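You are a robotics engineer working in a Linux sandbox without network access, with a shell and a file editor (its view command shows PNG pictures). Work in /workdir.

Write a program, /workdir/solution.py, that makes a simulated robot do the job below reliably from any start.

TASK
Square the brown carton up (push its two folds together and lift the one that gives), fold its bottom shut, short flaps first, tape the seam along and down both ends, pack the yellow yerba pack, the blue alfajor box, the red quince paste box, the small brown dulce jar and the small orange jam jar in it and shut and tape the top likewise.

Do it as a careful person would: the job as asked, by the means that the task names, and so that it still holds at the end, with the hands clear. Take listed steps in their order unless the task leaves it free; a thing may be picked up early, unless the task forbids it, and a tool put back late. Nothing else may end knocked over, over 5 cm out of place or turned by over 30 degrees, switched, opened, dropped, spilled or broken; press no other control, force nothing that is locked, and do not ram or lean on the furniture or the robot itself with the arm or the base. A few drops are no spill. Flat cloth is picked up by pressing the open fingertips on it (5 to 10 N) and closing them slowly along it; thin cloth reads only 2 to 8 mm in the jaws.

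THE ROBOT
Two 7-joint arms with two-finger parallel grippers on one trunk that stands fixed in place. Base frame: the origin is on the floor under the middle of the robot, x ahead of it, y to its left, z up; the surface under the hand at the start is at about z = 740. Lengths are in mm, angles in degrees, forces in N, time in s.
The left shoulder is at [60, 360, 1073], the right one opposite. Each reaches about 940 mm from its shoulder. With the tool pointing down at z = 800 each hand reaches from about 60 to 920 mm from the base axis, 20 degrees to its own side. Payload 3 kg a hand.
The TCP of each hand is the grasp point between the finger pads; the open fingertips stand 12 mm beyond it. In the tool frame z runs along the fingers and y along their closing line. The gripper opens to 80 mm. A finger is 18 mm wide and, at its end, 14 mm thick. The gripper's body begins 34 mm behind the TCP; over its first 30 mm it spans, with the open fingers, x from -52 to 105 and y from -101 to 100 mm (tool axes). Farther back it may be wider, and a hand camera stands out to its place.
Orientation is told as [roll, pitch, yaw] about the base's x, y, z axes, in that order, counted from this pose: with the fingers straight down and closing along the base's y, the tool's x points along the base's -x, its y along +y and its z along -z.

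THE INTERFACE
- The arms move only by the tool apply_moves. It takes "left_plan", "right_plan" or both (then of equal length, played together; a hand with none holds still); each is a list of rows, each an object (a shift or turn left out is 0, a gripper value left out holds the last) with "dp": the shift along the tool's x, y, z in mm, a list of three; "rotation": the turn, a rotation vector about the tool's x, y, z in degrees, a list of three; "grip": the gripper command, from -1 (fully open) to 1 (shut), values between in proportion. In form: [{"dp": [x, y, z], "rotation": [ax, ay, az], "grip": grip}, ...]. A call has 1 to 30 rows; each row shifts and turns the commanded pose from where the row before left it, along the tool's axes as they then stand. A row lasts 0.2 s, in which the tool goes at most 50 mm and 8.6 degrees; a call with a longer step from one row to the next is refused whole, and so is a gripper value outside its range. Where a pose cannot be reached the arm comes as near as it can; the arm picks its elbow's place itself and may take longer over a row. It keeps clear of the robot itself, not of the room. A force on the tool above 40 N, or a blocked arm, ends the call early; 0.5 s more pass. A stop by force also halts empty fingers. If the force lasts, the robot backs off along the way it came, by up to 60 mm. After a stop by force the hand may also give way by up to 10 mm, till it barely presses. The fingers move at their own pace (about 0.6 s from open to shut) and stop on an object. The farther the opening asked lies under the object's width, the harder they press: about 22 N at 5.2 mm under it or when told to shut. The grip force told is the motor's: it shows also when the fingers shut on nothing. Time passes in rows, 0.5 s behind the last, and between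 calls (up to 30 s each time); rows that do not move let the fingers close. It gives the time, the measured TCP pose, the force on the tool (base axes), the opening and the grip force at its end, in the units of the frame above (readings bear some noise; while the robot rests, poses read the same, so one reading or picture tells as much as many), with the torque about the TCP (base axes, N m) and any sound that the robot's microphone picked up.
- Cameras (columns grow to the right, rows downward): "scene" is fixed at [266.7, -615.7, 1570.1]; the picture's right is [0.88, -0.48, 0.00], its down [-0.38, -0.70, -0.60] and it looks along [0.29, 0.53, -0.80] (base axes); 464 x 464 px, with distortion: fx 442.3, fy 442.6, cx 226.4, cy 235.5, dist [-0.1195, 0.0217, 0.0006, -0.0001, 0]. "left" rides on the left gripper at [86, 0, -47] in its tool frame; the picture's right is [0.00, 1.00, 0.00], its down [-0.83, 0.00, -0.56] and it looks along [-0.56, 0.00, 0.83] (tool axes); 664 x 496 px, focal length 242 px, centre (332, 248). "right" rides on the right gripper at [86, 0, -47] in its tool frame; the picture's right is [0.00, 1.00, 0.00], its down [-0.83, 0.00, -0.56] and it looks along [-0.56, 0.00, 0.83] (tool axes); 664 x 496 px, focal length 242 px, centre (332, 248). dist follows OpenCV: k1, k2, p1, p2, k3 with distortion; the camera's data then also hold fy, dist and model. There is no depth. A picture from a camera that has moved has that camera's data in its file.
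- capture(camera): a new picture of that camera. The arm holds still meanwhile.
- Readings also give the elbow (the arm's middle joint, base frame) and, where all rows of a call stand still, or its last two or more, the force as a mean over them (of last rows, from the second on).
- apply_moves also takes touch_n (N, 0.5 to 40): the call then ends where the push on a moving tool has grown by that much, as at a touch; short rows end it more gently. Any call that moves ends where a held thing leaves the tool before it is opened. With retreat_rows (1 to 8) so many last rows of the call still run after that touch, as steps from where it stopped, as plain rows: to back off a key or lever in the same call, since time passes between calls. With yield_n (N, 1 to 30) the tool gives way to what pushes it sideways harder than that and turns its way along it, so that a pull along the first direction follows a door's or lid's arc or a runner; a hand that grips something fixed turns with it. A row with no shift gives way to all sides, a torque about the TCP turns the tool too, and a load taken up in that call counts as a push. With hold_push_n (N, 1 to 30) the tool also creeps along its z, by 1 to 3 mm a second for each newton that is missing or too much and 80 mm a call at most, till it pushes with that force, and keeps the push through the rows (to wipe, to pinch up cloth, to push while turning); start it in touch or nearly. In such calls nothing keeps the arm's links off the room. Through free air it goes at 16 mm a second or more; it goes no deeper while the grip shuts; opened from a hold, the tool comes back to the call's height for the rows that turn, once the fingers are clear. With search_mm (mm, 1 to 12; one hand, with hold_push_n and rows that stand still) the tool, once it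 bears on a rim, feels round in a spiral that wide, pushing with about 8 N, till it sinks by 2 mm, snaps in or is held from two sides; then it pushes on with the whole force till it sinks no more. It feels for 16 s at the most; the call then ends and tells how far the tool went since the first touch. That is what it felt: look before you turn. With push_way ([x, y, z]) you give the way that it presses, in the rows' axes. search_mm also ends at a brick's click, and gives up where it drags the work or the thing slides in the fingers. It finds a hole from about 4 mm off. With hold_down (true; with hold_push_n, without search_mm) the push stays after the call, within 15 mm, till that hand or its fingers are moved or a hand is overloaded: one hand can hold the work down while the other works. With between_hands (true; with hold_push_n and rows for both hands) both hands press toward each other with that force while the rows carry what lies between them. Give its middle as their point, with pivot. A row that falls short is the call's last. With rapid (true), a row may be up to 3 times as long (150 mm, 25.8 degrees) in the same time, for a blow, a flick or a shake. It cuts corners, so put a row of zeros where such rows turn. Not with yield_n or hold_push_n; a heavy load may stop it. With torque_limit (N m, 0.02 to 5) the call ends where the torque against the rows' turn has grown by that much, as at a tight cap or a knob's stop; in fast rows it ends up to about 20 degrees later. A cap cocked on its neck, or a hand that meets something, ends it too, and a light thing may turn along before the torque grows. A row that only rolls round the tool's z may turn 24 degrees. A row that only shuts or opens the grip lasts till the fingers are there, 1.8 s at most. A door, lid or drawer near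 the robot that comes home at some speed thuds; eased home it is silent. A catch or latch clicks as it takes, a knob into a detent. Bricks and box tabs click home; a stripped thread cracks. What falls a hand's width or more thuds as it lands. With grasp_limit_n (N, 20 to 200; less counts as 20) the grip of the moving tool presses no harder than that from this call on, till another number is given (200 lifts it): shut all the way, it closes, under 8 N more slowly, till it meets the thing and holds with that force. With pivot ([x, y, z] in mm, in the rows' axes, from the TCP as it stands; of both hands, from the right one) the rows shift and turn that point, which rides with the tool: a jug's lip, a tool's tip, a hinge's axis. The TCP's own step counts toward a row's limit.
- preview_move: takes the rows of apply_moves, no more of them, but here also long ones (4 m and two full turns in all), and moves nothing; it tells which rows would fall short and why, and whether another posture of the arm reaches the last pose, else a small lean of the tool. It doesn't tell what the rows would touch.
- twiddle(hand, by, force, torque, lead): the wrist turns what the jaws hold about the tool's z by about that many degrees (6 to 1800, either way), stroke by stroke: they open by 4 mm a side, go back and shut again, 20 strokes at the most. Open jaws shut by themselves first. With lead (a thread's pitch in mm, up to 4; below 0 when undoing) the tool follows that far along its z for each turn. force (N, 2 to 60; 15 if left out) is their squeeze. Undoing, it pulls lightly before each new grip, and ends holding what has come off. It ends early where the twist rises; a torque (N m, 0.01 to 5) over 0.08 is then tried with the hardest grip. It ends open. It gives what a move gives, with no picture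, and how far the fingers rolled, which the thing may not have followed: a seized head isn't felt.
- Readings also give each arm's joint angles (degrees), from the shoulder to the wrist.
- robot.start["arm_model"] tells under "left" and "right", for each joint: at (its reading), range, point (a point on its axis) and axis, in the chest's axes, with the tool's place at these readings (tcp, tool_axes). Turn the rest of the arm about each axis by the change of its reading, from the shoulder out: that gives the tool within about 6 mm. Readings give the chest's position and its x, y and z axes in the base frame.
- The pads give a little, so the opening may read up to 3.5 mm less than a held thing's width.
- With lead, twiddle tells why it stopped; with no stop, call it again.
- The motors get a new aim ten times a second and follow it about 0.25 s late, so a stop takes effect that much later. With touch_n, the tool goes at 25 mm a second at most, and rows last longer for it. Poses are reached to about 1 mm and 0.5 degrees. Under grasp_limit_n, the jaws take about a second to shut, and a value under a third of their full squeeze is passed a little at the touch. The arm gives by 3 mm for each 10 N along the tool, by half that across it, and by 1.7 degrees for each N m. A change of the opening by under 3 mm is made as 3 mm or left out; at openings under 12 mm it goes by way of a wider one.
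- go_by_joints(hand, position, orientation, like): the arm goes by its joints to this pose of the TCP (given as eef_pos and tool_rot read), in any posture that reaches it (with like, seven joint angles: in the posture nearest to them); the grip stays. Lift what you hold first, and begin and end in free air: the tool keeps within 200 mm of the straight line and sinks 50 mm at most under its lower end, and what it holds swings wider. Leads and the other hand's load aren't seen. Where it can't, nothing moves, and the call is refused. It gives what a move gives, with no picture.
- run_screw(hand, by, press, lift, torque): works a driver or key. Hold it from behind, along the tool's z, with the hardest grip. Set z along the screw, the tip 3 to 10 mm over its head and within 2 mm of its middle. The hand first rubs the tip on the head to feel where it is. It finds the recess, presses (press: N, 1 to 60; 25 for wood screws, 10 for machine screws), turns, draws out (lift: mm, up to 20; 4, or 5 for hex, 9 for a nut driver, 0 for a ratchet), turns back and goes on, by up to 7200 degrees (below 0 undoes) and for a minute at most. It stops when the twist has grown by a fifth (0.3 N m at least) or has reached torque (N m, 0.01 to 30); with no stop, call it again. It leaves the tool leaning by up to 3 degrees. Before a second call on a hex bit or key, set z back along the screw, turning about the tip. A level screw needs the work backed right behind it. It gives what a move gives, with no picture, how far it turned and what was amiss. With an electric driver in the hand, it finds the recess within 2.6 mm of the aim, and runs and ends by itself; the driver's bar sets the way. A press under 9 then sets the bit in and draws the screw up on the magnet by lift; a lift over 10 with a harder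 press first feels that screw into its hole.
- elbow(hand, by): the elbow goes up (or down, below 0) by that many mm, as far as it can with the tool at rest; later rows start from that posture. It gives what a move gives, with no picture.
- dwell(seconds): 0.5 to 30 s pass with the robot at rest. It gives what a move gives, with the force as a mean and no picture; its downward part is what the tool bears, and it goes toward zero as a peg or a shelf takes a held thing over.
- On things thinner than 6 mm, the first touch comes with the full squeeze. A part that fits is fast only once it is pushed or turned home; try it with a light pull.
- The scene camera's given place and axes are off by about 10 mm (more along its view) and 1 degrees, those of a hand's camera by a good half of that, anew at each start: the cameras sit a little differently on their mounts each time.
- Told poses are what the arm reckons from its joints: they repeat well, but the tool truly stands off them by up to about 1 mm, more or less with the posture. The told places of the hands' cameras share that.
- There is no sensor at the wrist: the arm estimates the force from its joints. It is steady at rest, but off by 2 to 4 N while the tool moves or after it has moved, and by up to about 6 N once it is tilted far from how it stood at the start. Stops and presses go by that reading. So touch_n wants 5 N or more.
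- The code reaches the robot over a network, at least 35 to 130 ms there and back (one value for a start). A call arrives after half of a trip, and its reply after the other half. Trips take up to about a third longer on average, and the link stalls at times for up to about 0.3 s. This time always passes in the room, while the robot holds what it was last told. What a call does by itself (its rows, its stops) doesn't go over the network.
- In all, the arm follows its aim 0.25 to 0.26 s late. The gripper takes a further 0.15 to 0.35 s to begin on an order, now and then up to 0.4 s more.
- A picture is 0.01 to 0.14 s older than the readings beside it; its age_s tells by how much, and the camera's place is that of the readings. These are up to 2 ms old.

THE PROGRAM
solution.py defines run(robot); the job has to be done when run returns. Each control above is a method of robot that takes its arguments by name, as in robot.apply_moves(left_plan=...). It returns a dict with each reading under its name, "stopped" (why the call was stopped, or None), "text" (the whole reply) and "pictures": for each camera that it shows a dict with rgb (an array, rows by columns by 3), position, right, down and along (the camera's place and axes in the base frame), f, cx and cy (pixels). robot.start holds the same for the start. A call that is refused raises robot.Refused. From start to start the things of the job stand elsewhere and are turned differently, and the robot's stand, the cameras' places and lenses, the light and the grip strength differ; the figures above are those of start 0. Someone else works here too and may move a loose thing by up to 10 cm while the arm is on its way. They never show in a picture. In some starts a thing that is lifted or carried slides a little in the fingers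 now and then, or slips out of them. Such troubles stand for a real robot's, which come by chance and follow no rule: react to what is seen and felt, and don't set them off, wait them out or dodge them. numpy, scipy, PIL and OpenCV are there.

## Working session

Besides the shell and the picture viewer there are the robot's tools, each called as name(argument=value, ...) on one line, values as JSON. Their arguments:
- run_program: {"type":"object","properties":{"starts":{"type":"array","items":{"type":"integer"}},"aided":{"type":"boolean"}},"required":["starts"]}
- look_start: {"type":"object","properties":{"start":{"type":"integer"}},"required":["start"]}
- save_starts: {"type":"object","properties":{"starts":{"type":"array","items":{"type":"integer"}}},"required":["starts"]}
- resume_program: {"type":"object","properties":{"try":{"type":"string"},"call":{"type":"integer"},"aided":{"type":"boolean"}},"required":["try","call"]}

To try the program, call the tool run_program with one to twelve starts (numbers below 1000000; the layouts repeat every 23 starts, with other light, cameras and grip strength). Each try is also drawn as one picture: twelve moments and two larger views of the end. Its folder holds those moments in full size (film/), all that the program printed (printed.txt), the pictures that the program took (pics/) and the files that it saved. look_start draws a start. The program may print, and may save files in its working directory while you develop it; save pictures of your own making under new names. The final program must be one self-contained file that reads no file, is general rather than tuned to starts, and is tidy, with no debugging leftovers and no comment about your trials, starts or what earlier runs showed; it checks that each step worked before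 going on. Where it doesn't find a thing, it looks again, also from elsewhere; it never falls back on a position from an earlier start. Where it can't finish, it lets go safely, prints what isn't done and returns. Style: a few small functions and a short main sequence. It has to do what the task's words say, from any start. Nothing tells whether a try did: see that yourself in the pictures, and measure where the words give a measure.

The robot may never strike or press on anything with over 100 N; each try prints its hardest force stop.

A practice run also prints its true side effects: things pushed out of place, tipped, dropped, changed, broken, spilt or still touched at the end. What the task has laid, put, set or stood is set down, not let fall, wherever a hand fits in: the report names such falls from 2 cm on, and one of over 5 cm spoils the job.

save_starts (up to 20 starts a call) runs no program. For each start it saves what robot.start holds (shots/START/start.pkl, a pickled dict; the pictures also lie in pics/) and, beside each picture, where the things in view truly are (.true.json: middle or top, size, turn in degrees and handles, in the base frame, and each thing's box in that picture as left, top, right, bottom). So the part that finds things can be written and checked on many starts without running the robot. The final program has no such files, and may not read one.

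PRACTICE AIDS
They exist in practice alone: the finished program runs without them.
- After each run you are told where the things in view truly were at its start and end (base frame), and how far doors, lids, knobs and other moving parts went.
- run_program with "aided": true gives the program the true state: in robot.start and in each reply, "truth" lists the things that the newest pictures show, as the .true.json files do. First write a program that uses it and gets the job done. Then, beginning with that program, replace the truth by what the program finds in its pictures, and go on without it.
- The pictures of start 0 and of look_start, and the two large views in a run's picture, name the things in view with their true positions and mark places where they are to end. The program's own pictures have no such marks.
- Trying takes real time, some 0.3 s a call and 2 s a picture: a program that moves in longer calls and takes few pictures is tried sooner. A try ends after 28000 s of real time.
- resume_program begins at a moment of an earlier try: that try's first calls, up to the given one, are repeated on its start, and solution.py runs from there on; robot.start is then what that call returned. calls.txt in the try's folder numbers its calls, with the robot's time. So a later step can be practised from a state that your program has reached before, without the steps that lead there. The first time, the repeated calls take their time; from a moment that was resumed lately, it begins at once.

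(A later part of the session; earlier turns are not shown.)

View /workdir/dev/a.png

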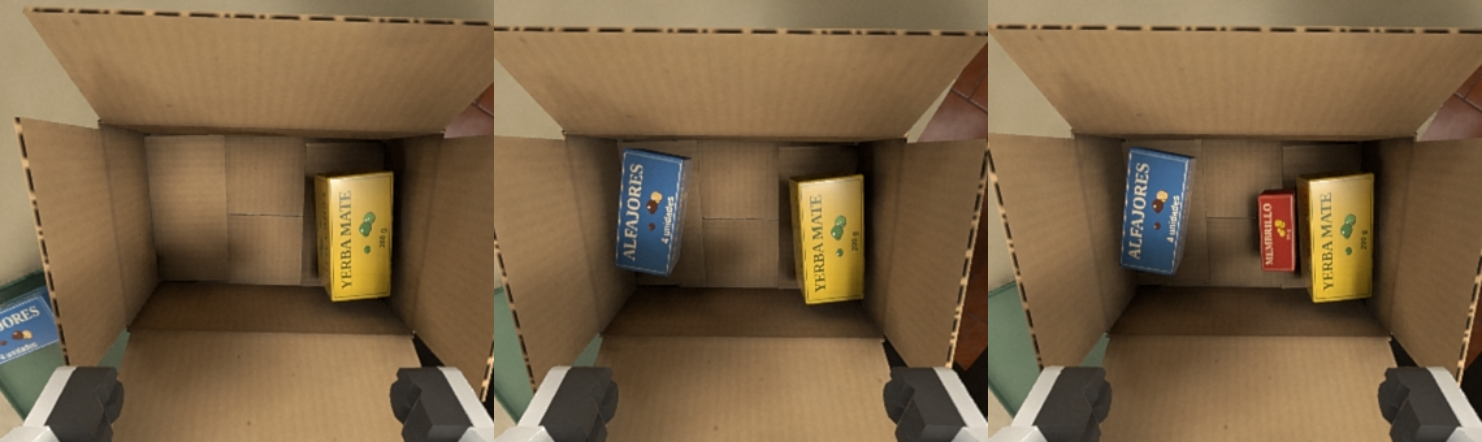

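```bash
cd /workdir/dev; wc -l src/*.py; cat src/a_base.py
```

```text
  444 src/a_base.py
  210 src/b_cam.py
   70 src/c_things.py
  150 src/d_scene.py
  209 src/e_plans.py
  459 src/f_steps.py
  117 src/x_dev.py
 1659 total
import re

import cv2
import numpy as np
from scipy.optimize import least_squares
from scipy.spatial.transform import Rotation

HANDS = ('left', 'right')


class Trouble(Exception):
    """A step did not work."""


def require(condition, complaint):
    if not condition:
        raise Trouble(complaint)


# ---------------------------------------------------------------- poses (4 x 4, mm and degrees)

def shift(x=0.0, y=0.0, z=0.0):
    pose = np.eye(4)
    pose[:3, 3] = x, y, z
    return pose


def spin(vector):
    pose = np.eye(4)
    pose[:3, :3] = Rotation.from_rotvec(vector, degrees=True).as_matrix()
    return pose


def rx(a): return spin([a, 0, 0])
def ry(a): return spin([0, a, 0])
def rz(a): return spin([0, 0, a])
def sin(a): return np.sin(np.radians(a))
def cos(a): return np.cos(np.radians(a))
def inv(pose): return np.linalg.inv(pose)
def norm(v): return np.linalg.norm(v, axis=-1)
def unit(v): return v / norm(v)[..., None]
def dot(a, b): return (a * b).sum(-1)
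def wrap(a, period=360): return (a + period / 2) % period - period / 2
def heading(pose): return np.degrees(np.arctan2(pose[1, 0], pose[0, 0]))
def rotvec(pose): return Rotation.from_matrix(pose[:3, :3]).as_rotvec(degrees=True)
def apply(pose, points): return np.asarray(points, float) @ pose[:3, :3].T + pose[:3, 3]
def place(x, y, z, yaw): return shift(x, y, z) @ rz(yaw)
def raised(pose, height): return shift(0, 0, height) @ pose
def apart(a, b): return norm(a[:3, 3] - b[:3, 3]) + 2 * norm(rotvec(inv(a) @ b))


DOWN = ry(180)                      # fingers down, closing along y, camera towards -x
MIRROR = np.diag([1.0, -1.0, 1.0, 1.0])


def blend(a, b, f):
    pose = a @ spin(f * rotvec(inv(a) @ b))
    pose[:3, 3] = a[:3, 3] + f * (b[:3, 3] - a[:3, 3])
    return pose


def refine(plan, step, turn):
    """Splits the legs of a plan {hand: poses} evenly, for all its hands alike."""
    out = {hand: [poses[0]] for hand, poses in plan.items()}
    for k in range(1, len(next(iter(plan.values())))):
        legs = [inv(poses[k - 1]) @ poses[k] for poses in plan.values()]
        n = int(max(max(norm(leg[:3, 3]) / step, norm(rotvec(leg)) / turn) for leg in legs)) + 1
        for hand, poses in plan.items():
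            out[hand] += [blend(poses[k - 1], poses[k], i / n) for i in range(1, n + 1)]
    return out


def pair(frames, poses):
    """The left hand takes these poses in these frames, the right one their mirror images."""
    frames = frames if isinstance(frames, list) else [frames] * len(poses)
    return {'left': [f @ p for f, p in zip(frames, poses)],
            'right': [f @ MIRROR @ p @ MIRROR for f, p in zip(frames, poses)]}


def part(plan, start, stop=None):
    return {hand: poses[start:stop] for hand, poses in plan.items()}


def at(frame, strokes):
    """Puts strokes, which are pairs of a step length and a plan, into a frame."""
    return [(step, {hand: [frame @ pose for pose in poses] for hand, poses in plan.items()}) for step, plan in strokes]


def joined(strokes):
    plan = {hand: [pose for _, plan in strokes for pose in plan.get(hand, ())] for hand in HANDS}
    return {hand: poses for hand, poses in plan.items() if poses}


# ---------------------------------------------------------------- the arms

SHOULDER = np.array([60.0, -360.0, 1073.0])         # of the right arm; the left is its mirror image
LOW = np.array([-164, -99, -164, 6, -164, -33, -209.0])
HIGH = np.array([164, 99, 164, 174, 164, 179, 119.0])
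AXES = [2, 1, 2, 1, 2, 1, 2]                        # of the joints, each in its own frame
OFFSETS = (0, 0), (0, 0), (0, 0), (82.5, 316), (-82.5, 384), (0, 0), (-88, 207)     # x and z from the joint before
# balls (x, y, z, radius) that cover the arm, each in the frame of a joint, and those of the hand in the tool's frame
ARM_LINKS = [0, 0, 2, 2, 3, 3, 4, 4, 4, 4, 4, 5, 5]
ARM_BALLS = np.array([(0, 80, 0, 75), (0, -80, 0, 75), (0, 0, 156, 62), (0, 0, 236, 62), (0, 50, 0, 62),
                      (0, -50, 0, 62), (0, 0, -320, 58), (0, 0, -250, 58), (2, 62, -158, 38), (2, 64, -85, 46),
                      (2, 78, 0, 53), (0, -24, -19, 52), (-81, 0, -36, 48)], float)
HAND_BALLS = np.array([(0, 0, -193, 46), (0, 0, -132, 45), (86, 0, -70, 21), (50, 0, -88, 14), (-35, 0, -62, 18),
                       *((0, y, z, 24) for y in (-78, -39, 0, 39, 78) for z in (-57, -85)),
                       *((0, y, -8, 18) for y in (-40, 0, 40))], float)
ELBOW, FOREARM, HAND = 4, 8, len(ARM_BALLS)         # where these parts begin among all the balls


def other_hand(hand):
    return HANDS[hand == 'left']


def sided(hand, pose):
    return MIRROR @ pose @ MIRROR if hand == 'left' else pose


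def joint_frames(q):
    """The frames of the right arm's joints for rows of joint angles; the last one is the tool's."""
    frames = [shift(*SHOULDER)]
    for axis, (x, z), c, s in zip(AXES, OFFSETS, cos(q.T), sin(q.T)):
        step, a, b = np.tile(shift(x, 0, z), (len(q), 1, 1)), (axis + 1) % 3, (axis + 2) % 3
        step[:, a, a], step[:, a, b], step[:, b, a], step[:, b, b] = c, -s, s, c
        frames.append(frames[-1] @ step)
    return np.stack(frames[1:], 1)


def postures(hand, pose):
    """The joint angles that reach a pose, for many values of the last joint."""
    def angle(a, b, axis): return np.degrees(np.arctan2(dot(np.cross(a, b), axis), dot(a, b)))
    x, y, z, p = sided(hand, pose)[:3].T
    q7 = np.arange(LOW[6] + 1, HIGH[6], 3.0)
    offset = np.outer(cos(q7), x) - np.outer(sin(q7), y)
    a6 = np.cross(z, offset)
    reach = p - 207 * z + 88 * offset - SHOULDER
    r, upper, fore = norm(reach), np.hypot(316, 82.5), np.hypot(384, 82.5)
    bend1, bend2 = np.arctan2(82.5, 316), np.arctan2(82.5, 384)
    found = []
    with np.errstate(invalid='ignore'):
        q4 = 180 + np.degrees(bend1 + bend2 - np.arccos((upper ** 2 + fore ** 2 - r ** 2) / (2 * upper * fore)))
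        along = unit(reach - a6 * dot(reach, a6)[:, None])
        c = np.cos(np.arccos((fore ** 2 + r ** 2 - upper ** 2) / (2 * fore * r)) + bend2) * r / dot(reach, along)
        for sign in (1, -1):
            a5 = along * c[:, None] + sign * np.cross(a6, along) * np.sqrt(1 - c * c)[:, None]
            a4 = unit(np.cross(reach, a5))
            a3 = a5 * cos(q4)[:, None] - np.cross(a4, a5) * sin(q4)[:, None]
            for front in (1, -1):
                q1 = np.degrees(np.arctan2(front * a3[:, 1], front * a3[:, 0]))
                a2 = np.column_stack([-sin(q1), cos(q1), 0 * q1])
                found.append(np.column_stack([q1, front * np.degrees(np.arccos(a3[:, 2])), angle(a2, a4, a3), q4,
                                              angle(a4, a6, a5), angle(a5, z[None], a6), q7]))
        q = np.vstack(found)
        return q[((q > LOW) & (q < HIGH)).all(1) & (np.abs(q[:, 0]) < 115)]


def joint_courses(hand, q, poses):
    """How the arm follows poses from rows of joint angles: with the least joint motion, shying from the joints' ends."""
    course = []
    for pose in poses:
        goal = sided(hand, pose)
        for shyness in (0.5, 0):
            frames = joint_frames(q)
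            tool, axes = frames[:, -1], frames[:, range(7), :3, AXES].swapaxes(0, 1)
            rates = np.dstack([np.radians(np.cross(axes, tool[:, None, :3, 3] - frames[..., :3, 3])), axes])
            turn = np.degrees(np.cross(tool[:, :3, :3], goal[:3, :3], axis=-2).sum(-1)) / 2
            push = shyness * (np.clip(q, LOW + 16, HIGH - 16) - q)
            error = np.hstack([goal[:3, 3] - tool[:, :3, 3], turn]) - (push[..., None] * rates).sum(1)
            weights = np.linalg.solve(rates.swapaxes(1, 2) @ rates + 1e-4 * np.eye(6), error[..., None])
            q = q + push + (rates @ weights)[..., 0]
        course.append(q)
    return np.stack(course, 1)


def balls(hand, q, load=()):
    """Balls that cover an arm, its hand and the load, for any array of postures: centres and radii."""
    local = np.vstack([ARM_BALLS, HAND_BALLS, *load])
    frames = joint_frames(q.reshape(-1, 7))[:, ARM_LINKS + [6] * (len(local) - HAND)]
    side = np.array([1, -1 if hand == 'left' else 1, 1])
    local[HAND:, :3] *= side
    centres = (frames[..., :3, :3] @ local[:, :3, None])[..., 0] + frames[..., :3, 3]
    return (centres * side).reshape(*q.shape[:-1], -1, 3), local[:, 3]


def ball_gaps(centres, radii, others, sizes):
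    """The gaps between each of some balls and each of the others."""
    squares = dot(centres, centres)[..., None] + dot(others, others)[..., None, :] - 2 * centres @ others.swapaxes(-1, -2)
    return np.sqrt(np.abs(squares)) - radii[:, None] - sizes


def shoulder_gap(centres, radii):
    """How near an arm comes to its own shoulder."""
    return ball_gaps(centres[..., FOREARM:, :], radii[FOREARM:], centres[..., :2, :], radii[:2]).min((-2, -1))


def block(pose, xs, ys, zs, pad=0):
    """An obstacle: a box in the given frame, padded all round."""
    low, high = np.array([xs, ys, zs], float).T
    return inv(pose @ shift(*(low + high) / 2)), (high - low) / 2, pad


def clearance(points, radii, blocks):
    """The least gap between each row of balls and the obstacles."""
    columns = points.reshape(-1, 3).T.copy()
    gap = np.full(columns.shape[1], 1e3)
    for to_local, half, pad in blocks:
        d = np.abs(to_local[:3, :3] @ columns + to_local[:3, 3:]) - half[:, None]
        gap = np.minimum(gap, np.sqrt((np.maximum(d, 0) ** 2).sum(0)) + np.minimum(d.max(0), 0) - pad)
    return (gap.reshape(points.shape[:-1]) - radii).min(-1)


BODY = [block(np.eye(4), (-200, 140), (-450, 450), (0, 760)),
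        *(block(np.eye(4), (60, 60), (y, y), (740, 1073), 115) for y in (-360, 360))]


def timeline(strokes):
    """The poses of the hands side by side; a hand that has no part in a stroke waits."""
    line = {hand: poses[:1] for hand, poses in joined(strokes).items()}
    for _, plan in strokes:
        for hand, poses in line.items():
            poses += plan.get(hand, poses[-1:] * len(next(iter(plan.values()))))
    return refine(line, 60, 12)


def rate_courses(hand, courses, poses, blocks):
    """For each course of an arm: its margin to joint ends, jerks and obstacles, its awkwardness, and its balls."""
    centres, radii = balls(hand, courses)
    short = norm(centres[:, :, HAND] - [apply(pose, HAND_BALLS[0, :3]) for pose in poses])
    elbow = centres[:, :, ELBOW:ELBOW + 2, 2].mean(2)
    jerk = np.abs(np.diff(courses, axis=1, prepend=courses[:, :1])).max(2)
    margins = [np.minimum(courses - LOW, HIGH - courses).min(2), courses[..., 3] - 35, 36 - 0.8 * jerk, (elbow - 1000) / 4,
               40 - 4 * short, 2 * shoulder_gap(centres, radii) - 14,
               clearance(centres[:, :, ELBOW:HAND], radii[ELBOW:HAND], blocks + BODY) - 8]
    cost = (1400 - elbow.mean(1)) / 60 + 0.01 * np.abs(courses[..., :3]).sum(2).mean(1)
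    return np.min(margins, (0, 2)), cost, centres, radii


def best_courses(strokes, blocks, now=None, kept=()):
    """The arms' postures along strokes with the widest margin, also to each other: (margin, {hand: postures}).

    Only the first posture can be chosen, and not even that for the kept hands, which go on from where they are now.
    """
    courses, rated, chosen = {}, {}, {}
    for hand, poses in timeline(strokes).items():
        starts = now[hand][None] if hand in kept else postures(hand, poses[0])
        if not len(starts):
            return -99, {}
        courses[hand] = joint_courses(hand, starts[::len(starts) // 60 + 1], poses)
        rated[hand] = rate_courses(hand, courses[hand], poses, blocks)
    margins = {}
    for hand in list(courses) * len(courses):
        (margin, cost, centres, radii), other = rated[hand], other_hand(hand)
        if other in chosen:
            gaps = ball_gaps(centres, radii, rated[other][2][chosen[other]], radii)
            gaps[..., HAND:, HAND:] = 99            # how near the hands come is the strokes' own affair
            margin = np.minimum(margin, gaps.min((1, 2, 3)) - 12)
        if now:
            cost = cost + 0.012 * np.abs(courses[hand][:, 0] - now[hand]).max(1)
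        chosen[hand] = (np.minimum(margin, 17 + margin / 10) - cost).argmax()
        margins[hand] = margin[chosen[hand]]
    return min(margins.values()), {hand: courses[hand][k] for hand, k in chosen.items()}


def margin_of(hand, poses, blocks=()):
    return best_courses([(40, {hand: poses})], list(blocks))[0]


def swept(poses, local):
    """The balls that ride with a frame, at all of its poses."""
    return np.vstack([np.column_stack([apply(pose, local[:, :3]), local[:, 3]]) for pose in poses])


def least_gap(spheres, blocks):
    return clearance(spheres[:, :3], spheres[:, 3], blocks)


OUTWARD = {'left': np.array([0, 40, 15]), 'right': np.array([0, -40, 15])}


class Rig:
    """The robot: readings, straight moves and planned travel."""

    def __init__(self, robot):
        self.robot = robot
        self.load = {hand: () for hand in HANDS}
        self.read(robot.start)
        self.aim = dict(self.pose)

    def read(self, reply):
        self.reply = reply
        self.pose = {hand: shift(*reply[hand + '_eef_pos']) @ rz(yaw) @ ry(pitch) @ rx(roll) @ DOWN
                     for hand in HANDS for roll, pitch, yaw in [reply[hand + '_tool_rot']]}
        self.q, self.force, self.opening = ({hand: np.array(reply[f'{hand}_{key}'], float) for hand in HANDS}
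                                            for key in ('joint angles', 'wrist_force', 'opening'))
        return reply

    def move(self, plan, step=40, **options):
        """Follows {hand: poses} in straight legs. Returns what was heard; a touch (touch_n) ends it early."""
        heard, hitches = '', 0
        while any(plan.values()):
            path = refine({hand: [self.aim[hand], *poses] for hand, poses in plan.items()}, step, np.clip(step / 4, 2, 7))
            rows, plan = {}, part(path, 31)
            for hand, poses in part(path, 0, 31).items():
                legs = [inv(a) @ b for a, b in zip(poses, poses[1:])]
                rows[hand + '_plan'] = [{'dp': leg[:3, 3].tolist(), 'rotation': rotvec(leg).tolist()} for leg in legs]
                self.aim[hand] = poses[-1]
            reply = self.read(self.robot.apply_moves(**rows, **options))
            heard += ''.join(line for line in reply['text'].splitlines() if line.startswith('heard'))
            errors = [inv(self.aim[hand]) @ self.pose[hand] for hand in plan]
            if reply['stopped'] or any(norm(e[:3, 3]) > 18 or norm(rotvec(e)) > 8 for e in errors):
                self.aim = dict(self.pose)
                hitch = re.search(r'row (\d+).*blocked', reply['stopped'] or '')
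                if hitch and hitches < 2:           # an arm that is slow in changing its posture also counts as blocked
                    plan, hitches = part(path, int(hitch[1])), hitches + 1
                elif reply['stopped'] and 'touch_n' in options:
                    break
                else:
                    raise Trouble(reply['stopped'] or 'an arm fell short of its aim')
        return heard

    def feel(self, plan, step, force=10):
        """Moves gently, where nothing should be met."""
        self.move(plan, step, touch_n=force)
        require(not self.reply['stopped'], self.reply['stopped'])

    def follow(self, strokes):
        return ''.join(self.move(plan, step) for step, plan in strokes)

    def nudge(self, hands, offset, **options):
        """Shifts hands along the base's axes."""
        return self.move({hand: [shift(*offset) @ self.aim[hand]] for hand in hands}, **options)

    def grip(self, hands, opening, limit=200):
        rows = {hand + '_plan': [{'grip': float(np.clip(1 - opening / 40, -1, 1))}] for hand in hands}
        self.read(self.robot.apply_moves(**rows, grasp_limit_n=limit))

    def rest(self, seconds):
        self.read(self.robot.dwell(seconds=seconds))

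    def gaps(self, hand, q, blocks=()):
        """The least gaps to the obstacles and to the other arm, for rows of joint angles."""
        other = other_hand(hand)
        centres, radii = balls(hand, q, self.load[hand])
        between = ball_gaps(centres, radii, *balls(other, self.q[other], self.load[other]))
        around = clearance(centres[:, ELBOW:], radii[ELBOW:], [*blocks, *BODY])
        return np.minimum(around, shoulder_gap(centres, radii) + 15), between.min((1, 2))

    def route(self, hand, goal, blocks, distance):
        """Joint angles along a free way to the goal, if there is one: two trees grow towards each other."""
        start, rng = self.q[hand], np.random.default_rng(distance)
        ends = list(zip((start, goal), *self.gaps(hand, np.array([start, goal]), blocks)))

        def advance(a, b):
            way = np.linspace(a, b, int(np.abs(b - a).max() / 2.5) + 2)
            need = np.min([np.array(gaps)[:, None] - 3 + np.abs(way - end).max(1) / 2 for end, *gaps in ends], 0)
            free = (np.array(self.gaps(hand, way, blocks)) > np.minimum(need, [[35], [distance]])).all(0)
            return b if free.all() else way[max(free.argmin() - 2, 0)]

        trees = [[start]], [[goal]]
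        for attempt in range(1500):
            target = start + (goal - start) * rng.random() + rng.normal(0, min(attempt, 10 + attempt / 20), 7)
            target = np.clip(target, LOW + 8, HIGH - 8)
            for tree in trees[::-1] if attempt % 2 else trees:
                path = tree[norm(np.array([p[-1] for p in tree]) - target).argmin()]
                target = advance(path[-1], target)
                tree.append(path + [target])
            if norm(trees[0][-1][-1] - trees[1][-1][-1]) == 0:
                stops, way = trees[0][-1][1:] + trees[1][-1][-2::-1], [start]
                while stops:
                    k = max([0] + [k for k, stop in enumerate(stops) if advance(way[-1], stop) is stop])
                    way += list(np.linspace(way[-1], stops[k], int(np.abs(stops[k] - way[-1]).max() / 35) + 2)[1:])
                    stops = stops[k + 1:]
                return way[1:]
        return []

    def step_aside(self, hand, course, distance):
        """Takes a hand up and outwards till its arm is that far from these postures of the other arm."""
        for _ in range(5):
            if self.gaps(other_hand(hand), course)[1].min() < distance:
                self.nudge([hand], OUTWARD[hand])

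    def go_near(self, hand, q, pose, blocks):
        """Goes by the joints to a pose in the given posture, or as near to it as the other arm allows."""
        stops = joint_courses(hand, q[None], [shift(*k * OUTWARD[hand]) @ pose for k in range(7)])[0]
        for distance, nearest in ((45, 0), (70, 2), (95, 4)):
            self.step_aside(hand, self.q[other_hand(hand)][None], distance)
            goal = stops[max(np.argmax(self.gaps(hand, stops)[1] > distance), nearest)]
            way = self.route(hand, goal, blocks, distance)
            if way and all(self.hop(hand, stop) for stop in way):
                return
        raise Trouble(f'the {hand} arm finds no free way')

    def go_straight(self, hand, strokes, blocks, work):
        """Goes to where the strokes begin without a change of posture, if that suits them and the way is free."""
        ends = self.aim[hand], joined(strokes)[hand][0]
        for top in (0, *(max(end[2, 3] for end in ends) + extra for extra in (0, 70))):
            stops = [raised(end, max(top - end[2, 3], 0)) for end in ends] + [ends[1]]
            way = refine({hand: [ends[0], *stops]}, 30, 8)
            margin, courses = best_courses([(40, way)], blocks, self.q, [hand])
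            course, gaps = courses[hand], self.gaps(hand, courses[hand], blocks)[0]
            margin = min(margin, best_courses(strokes, work, {**self.q, hand: course[-1]}, [hand])[0])
            if margin > 2 and gaps.min() > min(gaps[0], gaps[-1], 25) - 5:
                self.step_aside(other_hand(hand), course, 45)
                if self.gaps(hand, course)[1].min() > 25:
                    self.move({hand: stops}, 30)
                    return True
        return False

    def travel(self, strokes, blocks, work=None, kept=(), then=()):
        """Goes round the blocks to where the strokes begin.

        The postures suit the strokes, the blocks at work and, if they can, the strokes that are to follow then.
        """
        work, plan = blocks if work is None else work, joined(strokes)
        there = [hand for hand in plan if hand in kept or self.load[hand] and self.go_straight(hand, strokes, blocks, work)]
        for kept, wanted, enough in ((there, then, 3), (there, (), -8), (kept, (), -8)):
            margin, courses = best_courses([*strokes, *wanted], work, self.q, kept)
            if margin > enough:
                break
        require(margin > -8, 'a place is out of reach')
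        for hand, poses in timeline(strokes).items():
            if other_hand(hand) not in plan:
                self.step_aside(other_hand(hand), courses[hand][:len(poses)], 45)
        first = {hand: poses[:1] for hand, poses in plan.items() if hand not in kept}
        for hand, (pose,) in first.items():
            self.go_near(hand, courses[hand][0], pose, blocks)
        self.move(first)

    def hop(self, hand, q):
        pose = sided(hand, joint_frames(q[None])[0, -1])
        r = (pose @ DOWN)[:3, :3]
        yaw = np.degrees(np.arctan2(r[1, 0], r[0, 0]))
        r = rz(-yaw)[:3, :3] @ r
        angles = [np.degrees(np.arctan2(-r[1, 2], r[1, 1])), np.degrees(np.arctan2(-r[2, 0], r[0, 0])), yaw]
        try:
            reply = self.read(self.robot.go_by_joints(hand=hand, position=pose[:3, 3].tolist(),
                                                      orientation=[float(a) for a in angles], like=q.tolist()))
        except self.robot.Refused:
            return False
        self.aim[hand] = self.pose[hand] if reply['stopped'] else pose
        if reply['stopped']:
            raise Trouble(reply['stopped'])
        return True
```

```bash
cd /workdir/dev; cat src/e_plans.py
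```

```text
# ---------------------------------------------------------------- strokes, mostly in the carton's frame

def skin(parts):
    """Balls without size all over convex parts."""
    points = [a + (b - a) * f for corners in parts for a in corners[::2] for b in corners[1::2] for f in np.linspace(0, 1, 9)]
    return np.insert(np.unique(np.round(np.array(points) / 10) * 10, axis=0), 3, 0, 1)


def drag_strokes(start, end):
    """The open right fingertips press on the flat carton and draw it along."""
    way = [blend(start, end, f) @ shift(0, -80, 19.5) @ DOWN for f in np.linspace(0, 1, 5)]
    return [(25, {'right': [raised(way[0], 90), raised(way[0], 15)]}), (1.5, {'right': way[:1]}), (12, {'right': way[1:]}),
            (40, {'right': [raised(way[-1], 90)]})]


def slid(angle):
    return 60 * (1 - cos(min(angle, 90)))


def stop_pose(angle, gap=0, up=0):
    """The edges of both left fingertips against the fold that stays on the table."""
    lean = max(3, angle - 58)
    return shift(0, 120 - slid(angle) + gap, 1.9 + 22 * sin(lean) + up) @ rx(-lean) @ rz(-90) @ DOWN @ shift(9, 0, -12)


def straddle(angle, gap=0, up=0):
    """The outer finger of the open right hand behind the fold that rises, the inner one over the wall next to it."""
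    press = np.interp(angle, (45, 75, 90, 110, 150), (0.5, 3, 5, 4, -1))
    height = 160 * sin(max(angle, 2)) + 3.5 - press + up
    return shift(0, -120 - slid(angle) - 160 * cos(angle) - gap, height) @ rx(8) @ DOWN @ shift(0, 40, -12)


def squaring_strokes(start):
    """Both folds are pushed together and one is lifted; then the right hand takes it past square, so that it stays."""
    def both(*stations): return {'left': [stop_pose(*s) for s in stations], 'right': [straddle(*s) for s in stations]}
    push = [(a, np.interp(a, (0, 2, 6, 15, 30, 60), (-1, -7, -8, -5, -3, 0))) for a in (0, 2, 6, 15, 30, 45, 60, 75, 85, 93)]
    return at(shift(0, slid(start)), [
        (25, both((start, 12, 100), (start, 12, 14))), (5, both((start, 12), *(s for s in push if s[0] >= start))),
        (20, {'left': [stop_pose(93, 25, 25), stop_pose(80, 70, 130), stop_pose(70, 150, 230)]}),
        (6, {'right': [straddle(a) for a in (100, 110, 122)]}), (2.5, {'right': [straddle(a) for a in (127, 132)]}),
        (8, {'right': [straddle(a, 0, 2.5) for a in (120, 110, 100, 90)] + [straddle(80, 0, 8), straddle(75, 10, 12)]}),
        (40, {'right': [straddle(75, 10, 110)]})])


def turning_strokes(start, end, size, contact, roll, turn):
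    """The fingertips of both hands clamp a box of this size, carry it while turning it about y, and set it down."""
    def clamp(*stations):
        frames = [blend(start, end, f) @ shift(*apply(shift(0, 0, z) @ ry(turn * f), (0, 0, contact))) for f, z, _ in stations]
        return pair(frames, [shift(0, size[1] / 2 + gap + 9 * abs(sin(lean))) @ ry(roll + turn * f) @ rx(lean - 90) @ rz(90)
                             @ DOWN @ shift(0, 0, -12) for f, _, gap in stations for lean in [14 * cos(roll + turn * f)]])
    first, top, last = size[2] / 2, np.hypot(size[0], size[2]) / 2 + 15, size[0 if turn == 90 else 2] / 2
    near, away, press = clamp((0, first, 22)), clamp((1, last - 1, 22)), -4.5
    return [(40, {hand: [raised(near[hand][0], 130), *near[hand]] for hand in HANDS}), (8, clamp((0, first, 6))),
            (3, clamp((0, first, press))), (15, clamp((0, top, press))),
            (20, clamp(*((f, top, press) for f in np.linspace(0, 1, 13)), (1, last + 8, press))),
            (3, clamp((1, last - 1, press))), (6, away), (40, {hand: [raised(away[hand][0], 130)] for hand in HANDS})]


def standing_up_strokes(tube, angle, end):
    start = tube @ shift(0, -115 * cos(angle) / sin(angle))
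    return turning_strokes(start, end @ rz(-90), (260, 247, 167), 32, -45, 90)


def flipping_strokes():
    return turning_strokes(np.eye(4), np.eye(4), (247, 167, 184), 25, -180, 180)


def shifting_strokes(start, end, diagonal=1, camera=0):
    """The open fingers of both hands close in on two opposite corners, and slide the shut carton along."""
    def cage(*stations):
        return {hand: [blend(start, end, f) @ rz(yaw) @ place(123.5 * diagonal, 83.5, BOTTOM_UP - 10 + up, 90 - 45 * diagonal)
                       @ place(gap - 31, 0, 0, camera + yaw) @ DOWN for f, gap, up in stations] for hand, yaw in zip(HANDS, (0, 180))}
    return [(25, cage((0, 25, 100), (0, 25, 0))), (6, cage((0, 1.5, 0))),
            (12, cage(*((f, 1.5, 0) for f in np.linspace(0, 1, 9)))), (20, cage((1, 25, 0), (1, 25, 100)))]


def sliding_strokes(start, end, height, camera):
    """The left hand pinches a standing long flap and slides the carton along."""
    way = [blend(start, end, f) @ shift(0, 81.75, height + 62) @ rz(camera) @ DOWN for f in np.linspace(0, 1, 9)]
    return [(20, {'left': [raised(way[0], 70), way[0]]}), (15, {'left': way[1:]}), (30, {'left': [raised(way[-1], 70)]})]


def on_flap(half, hinge, r, angle, across=0):
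    """A point on the outside of the flap that is hinged at y = half and folded in by the angle."""
    return shift(across, half, hinge) @ rx(angle) @ shift(0, 2, r) @ rx(-angle)


def end_push(r, angle, lean, height, across, yaw, pitch):
    """The inner finger of the open hand on the short flap at the end to which y points."""
    tip = on_flap(121.5, height - 2, r, angle, across) @ rx(-lean)
    return tip @ shift(0, 50) @ rz(yaw) @ ry(pitch) @ DOWN @ shift(0, 0, -11)


def bridge(angle):
    """The outer finger of the open hand on a short top flap, the other one reaching over the middle."""
    return on_flap(121.5, UPRIGHT - 2, 70 + max(angle, 0) / 30, angle, -50) @ shift(0, -41 - angle / 15) @ ry(6) @ DOWN @ shift(8, 0, -11)


def side_push(r, angle, height, lean):
    """Both fingertips on the left long flap."""
    edge = np.interp(angle, (30, 90), (9, -7))
    return on_flap(81.75, height + 2, r, angle) @ rx(-lean) @ rz(-90) @ DOWN @ shift(edge, 0, -11)


def bottom_ends_strokes():
    """The short bottom flaps go far in, so that they stay down by themselves."""
    stations = ((60, -30, 30), (55, 0, 30), (55, 30, 30), (48, 50, 30), (48, 70, 30), (48, 90, 30), (45, 120, 30),
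                (42, 130, 25), (38, 140, 20), (35, 150, 15))
    way = [end_push(*station, BOTTOM_UP, -10, 180, 0) for station in stations]
    return [(25, pair(rz(-90), [raised(way[0], 110), way[0]])), (6, pair(rz(-90), way[1:])),
            (1, pair(rz(-90), [shift(0, 2.5) @ way[-1]])),
            (10, pair(rz(-90), way[-2:4:-1] + [shift(0, 30, 110) @ way[3]]))]


def bottom_sides_strokes():
    way = [side_push(r, a, BOTTOM_UP, 30) for r, a in ((60, -30), (55, 0), (55, 30), (52, 60), (48, 80), (48, 91))]
    return [(25, pair(np.eye(4), [raised(way[0], 90), way[0]])), (7, pair(np.eye(4), way[1:])),
            (12, pair(np.eye(4), way[-2:1:-1] + [shift(0, 50, 90) @ way[2]]))]


def spreading_strokes():
    """Fingertips inside the long top flaps bend them outwards."""
    def inside(angle):
        return shift(0, 81.75, UPRIGHT + 2) @ rx(-angle) @ shift(0, -2, 58) @ rx(angle - 18) @ rz(-90) @ DOWN @ shift(-9, 0, -12)
    return [(20, pair(np.eye(4), [shift(0, 80, 90) @ inside(-12), raised(inside(-12), 50), inside(-12)])),
            (7, pair(np.eye(4), [inside(a) for a in np.linspace(0, 68, 6)])),
            (15, pair(np.eye(4), [inside(34), inside(5), raised(inside(5), 90)]))]


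def top_ends_strokes():
    """The left hand folds the far short flap and comes down on the near one, which the right hand folds and leaves."""
    stations = ((-18, -18, 66, -20), (0, 0, 66, -20), (20, 20, 64, -16), (40, 40, 60, -10), (40, 70, 52, -3),
                (40, 97, 45, 4), (65, 97, 45, 4), (88, 97, 45, 4))
    plan = {'left': [rz(-90) @ bridge(far) for far, *_ in stations],
            'right': [rz(90) @ end_push(r, near, lean, UPRIGHT, -5, 0, -10) for _, near, r, lean in stations]}
    return [(20, {hand: [raised(poses[0], 70), poses[0]] for hand, poses in plan.items()}), (7, part(plan, 1)),
            (10, {'right': [shift(*d) @ plan['right'][-1] for d in ((-10, -5, 30), (-20, -55, 75), (-20, -150, 115))]})]


def top_sides_strokes():
    """The right long flap takes the short ones over from the left hand, which then folds the other long flap.

    The fingertips rub down the flaps as they push, which keeps the carton from sliding away.
    """
    def pushes(lean, *stations): return [side_push(r, angle, UPRIGHT, lean) for r, angle in stations]
    def back(lean): return pushes(lean, (48, 70), (48, 50), (48, 30)) + [shift(0, 60, 100) @ side_push(58, 20, UPRIGHT, lean)]
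    fold = (72, -50), (75, -30), (72, -10), (66, 10), (61, 30), (58, 45), (54, 70), (48, 89)
    right, left, held = [rz(180) @ pose for pose in pushes(42, *fold)], pushes(25, *fold), rz(-90) @ bridge(88)
    return [(25, {'right': [shift(0, -20, 90) @ right[0], right[0]]}), (8, {'right': right[1:6]}),
            (12, {'left': [shift(0, 10, 50) @ held, shift(0, 80, 130) @ held, raised(left[0], 90)]}), (8, {'right': right[6:]}),
            (8, {'left': left}), (12, {'left': back(25), 'right': [rz(180) @ pose for pose in back(42)]})]


# the hand leans so that the handle lies against its camera; the roll's weight would turn the gun in the fingers otherwise
GUN_GRASP = shift(-38, -17, 29) @ ry(-19) @ DOWN
GUN_BALLS = np.array([(-138, -17, 29, 20), (-100, -17, 29, 20), (35, 9, 29, 60), (95, -20, 29, 42), (135, -42, 29, 36)], float)


def taping_strokes(height, press=0, longer=0):
    """The gun's roller goes up the far end, along the seam and down the near end, where the blade cuts the tape.

    On the ends the aim goes ever deeper, because the handle gives way in the fingers. The open left fingertips
    hold both long flaps down: first ahead of the gun and then, having let it by, behind it.
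    """
    def gun(*stations):
        return {'right': [shift(x, 0, height + 3.75 + z) @ ry(90 - tilt) @ rx(90) @ shift(-141.5 - longer, 50.5, -29) @ GUN_GRASP
                          for x, z, tilt in stations]}

    def hold(*stations): return {'left': [shift(x, y, height + z) @ DOWN for x, y, z in stations]}
    return [*at(shift(-90, -150, 30), [(25, gun((150, 40, 0)))]), (25, hold((-80, 0, 100), (-80, 0, 70))), (8, hold((-80, 0, 7.75))),
            (20, gun((150, 40, 0), (150, -42, 0))), (6, gun((126 - press, -42, 0), (118 - press, -6, 0))),
            (5, gun((118, 5, 0), (117, 21, 0), (108, 21, 0))), (1.5, gun((108, 2, 0))),
            (8, hold((-80, 0, 7.75))), (8, gun((102, 9.5, 0), (40, 9.5, 0))),
            (20, hold((-80, 0, 55), (-80, 0, 100), (-60, 190, 110))), (10, gun((-90, 8.5, 30), (-112, 5, 55))),
            (25, hold((60, 190, 110), (60, 50, 60), (60, 0, 35))), (8, hold((60, 0, 7.75))),
            (5, gun((-124, 5, 62), (-140, 3, 65), (-138, -8, 65))), (6, gun((-122, -12, 65), (-114, -40, 65))),
            (4, gun((-113, -42, 45))), (10, gun((-165, -40, 42), (-175, 30, 42))), (20, hold((60, 0, 35), (40, 60, 100)))]


# where each good is let down (x, tilt); how it may be held (y, pitch, side); how the shut fingers then shove it
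# (x, z, tilt), and how far they open to press it against the end
BOX_HOLDS = ((-8, 12, -1), (-8, 12, 1), (0, 25, -1), (0, 25, 1))
PACKING = {'yerba pack': ((-38, -22), BOX_HOLDS, ((0, 46, 0), (-12, 46, -8)), 80),
           'alfajor box': ((24, 10), BOX_HOLDS, ((-24, 52, -10), (14, 46, 0)), 70),
           'quince box': ((-24, -10), BOX_HOLDS, ((10, 41, 0), (-12, 41, 0)), 0),
           'dulce jar': ((15, 0), ((30, 25, -1), (-30, -5, 1)), (), 0),
           'jam jar': ((15, 0), ((-30, -5, -1), (30, 25, 1)), (), 0)}
GRIP_DEPTH = 5


def slot(x, z, tilt, y, pitch, side):
    """The left hand in the carton, closing along it, with its camera to the side and the fingers swung to x by the tilt."""
    return shift(x, y * side, z) @ ry(-tilt) @ rz(-90 * side) @ ry(pitch) @ DOWN


def packing_strokes(name, hold):
    (x, tilt), (_, _, width, height) = PACKING[name][0], GOODS[name]
    z = 3.5 + (height - GRIP_DEPTH) * cos(tilt) + width / 2 * abs(sin(tilt))
    return [(20, {'left': [slot(0, 290, 0, *hold), slot(0, 120, 0, *hold), slot(x, z + 14, tilt, *hold)]}),
            (3, {'left': [slot(x, z - 4, tilt, *hold)]}), (15, {'left': [slot(x / 2, height + 40, 0, *hold)]}),
            (30, {'left': [slot(0, 120, 0, *hold), slot(0, 270, 0, 0, 18, hold[2])]})]


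def shoving_strokes(name, side):
    behind, against = PACKING[name][2]
    way = [slot(*station, -8, 12, side) for station in ((behind[0], GOODS[name][3] + 30, behind[2]), behind, against)]
    return [(10, {'left': way[:2]}), (5, {'left': way[2:]})]
```

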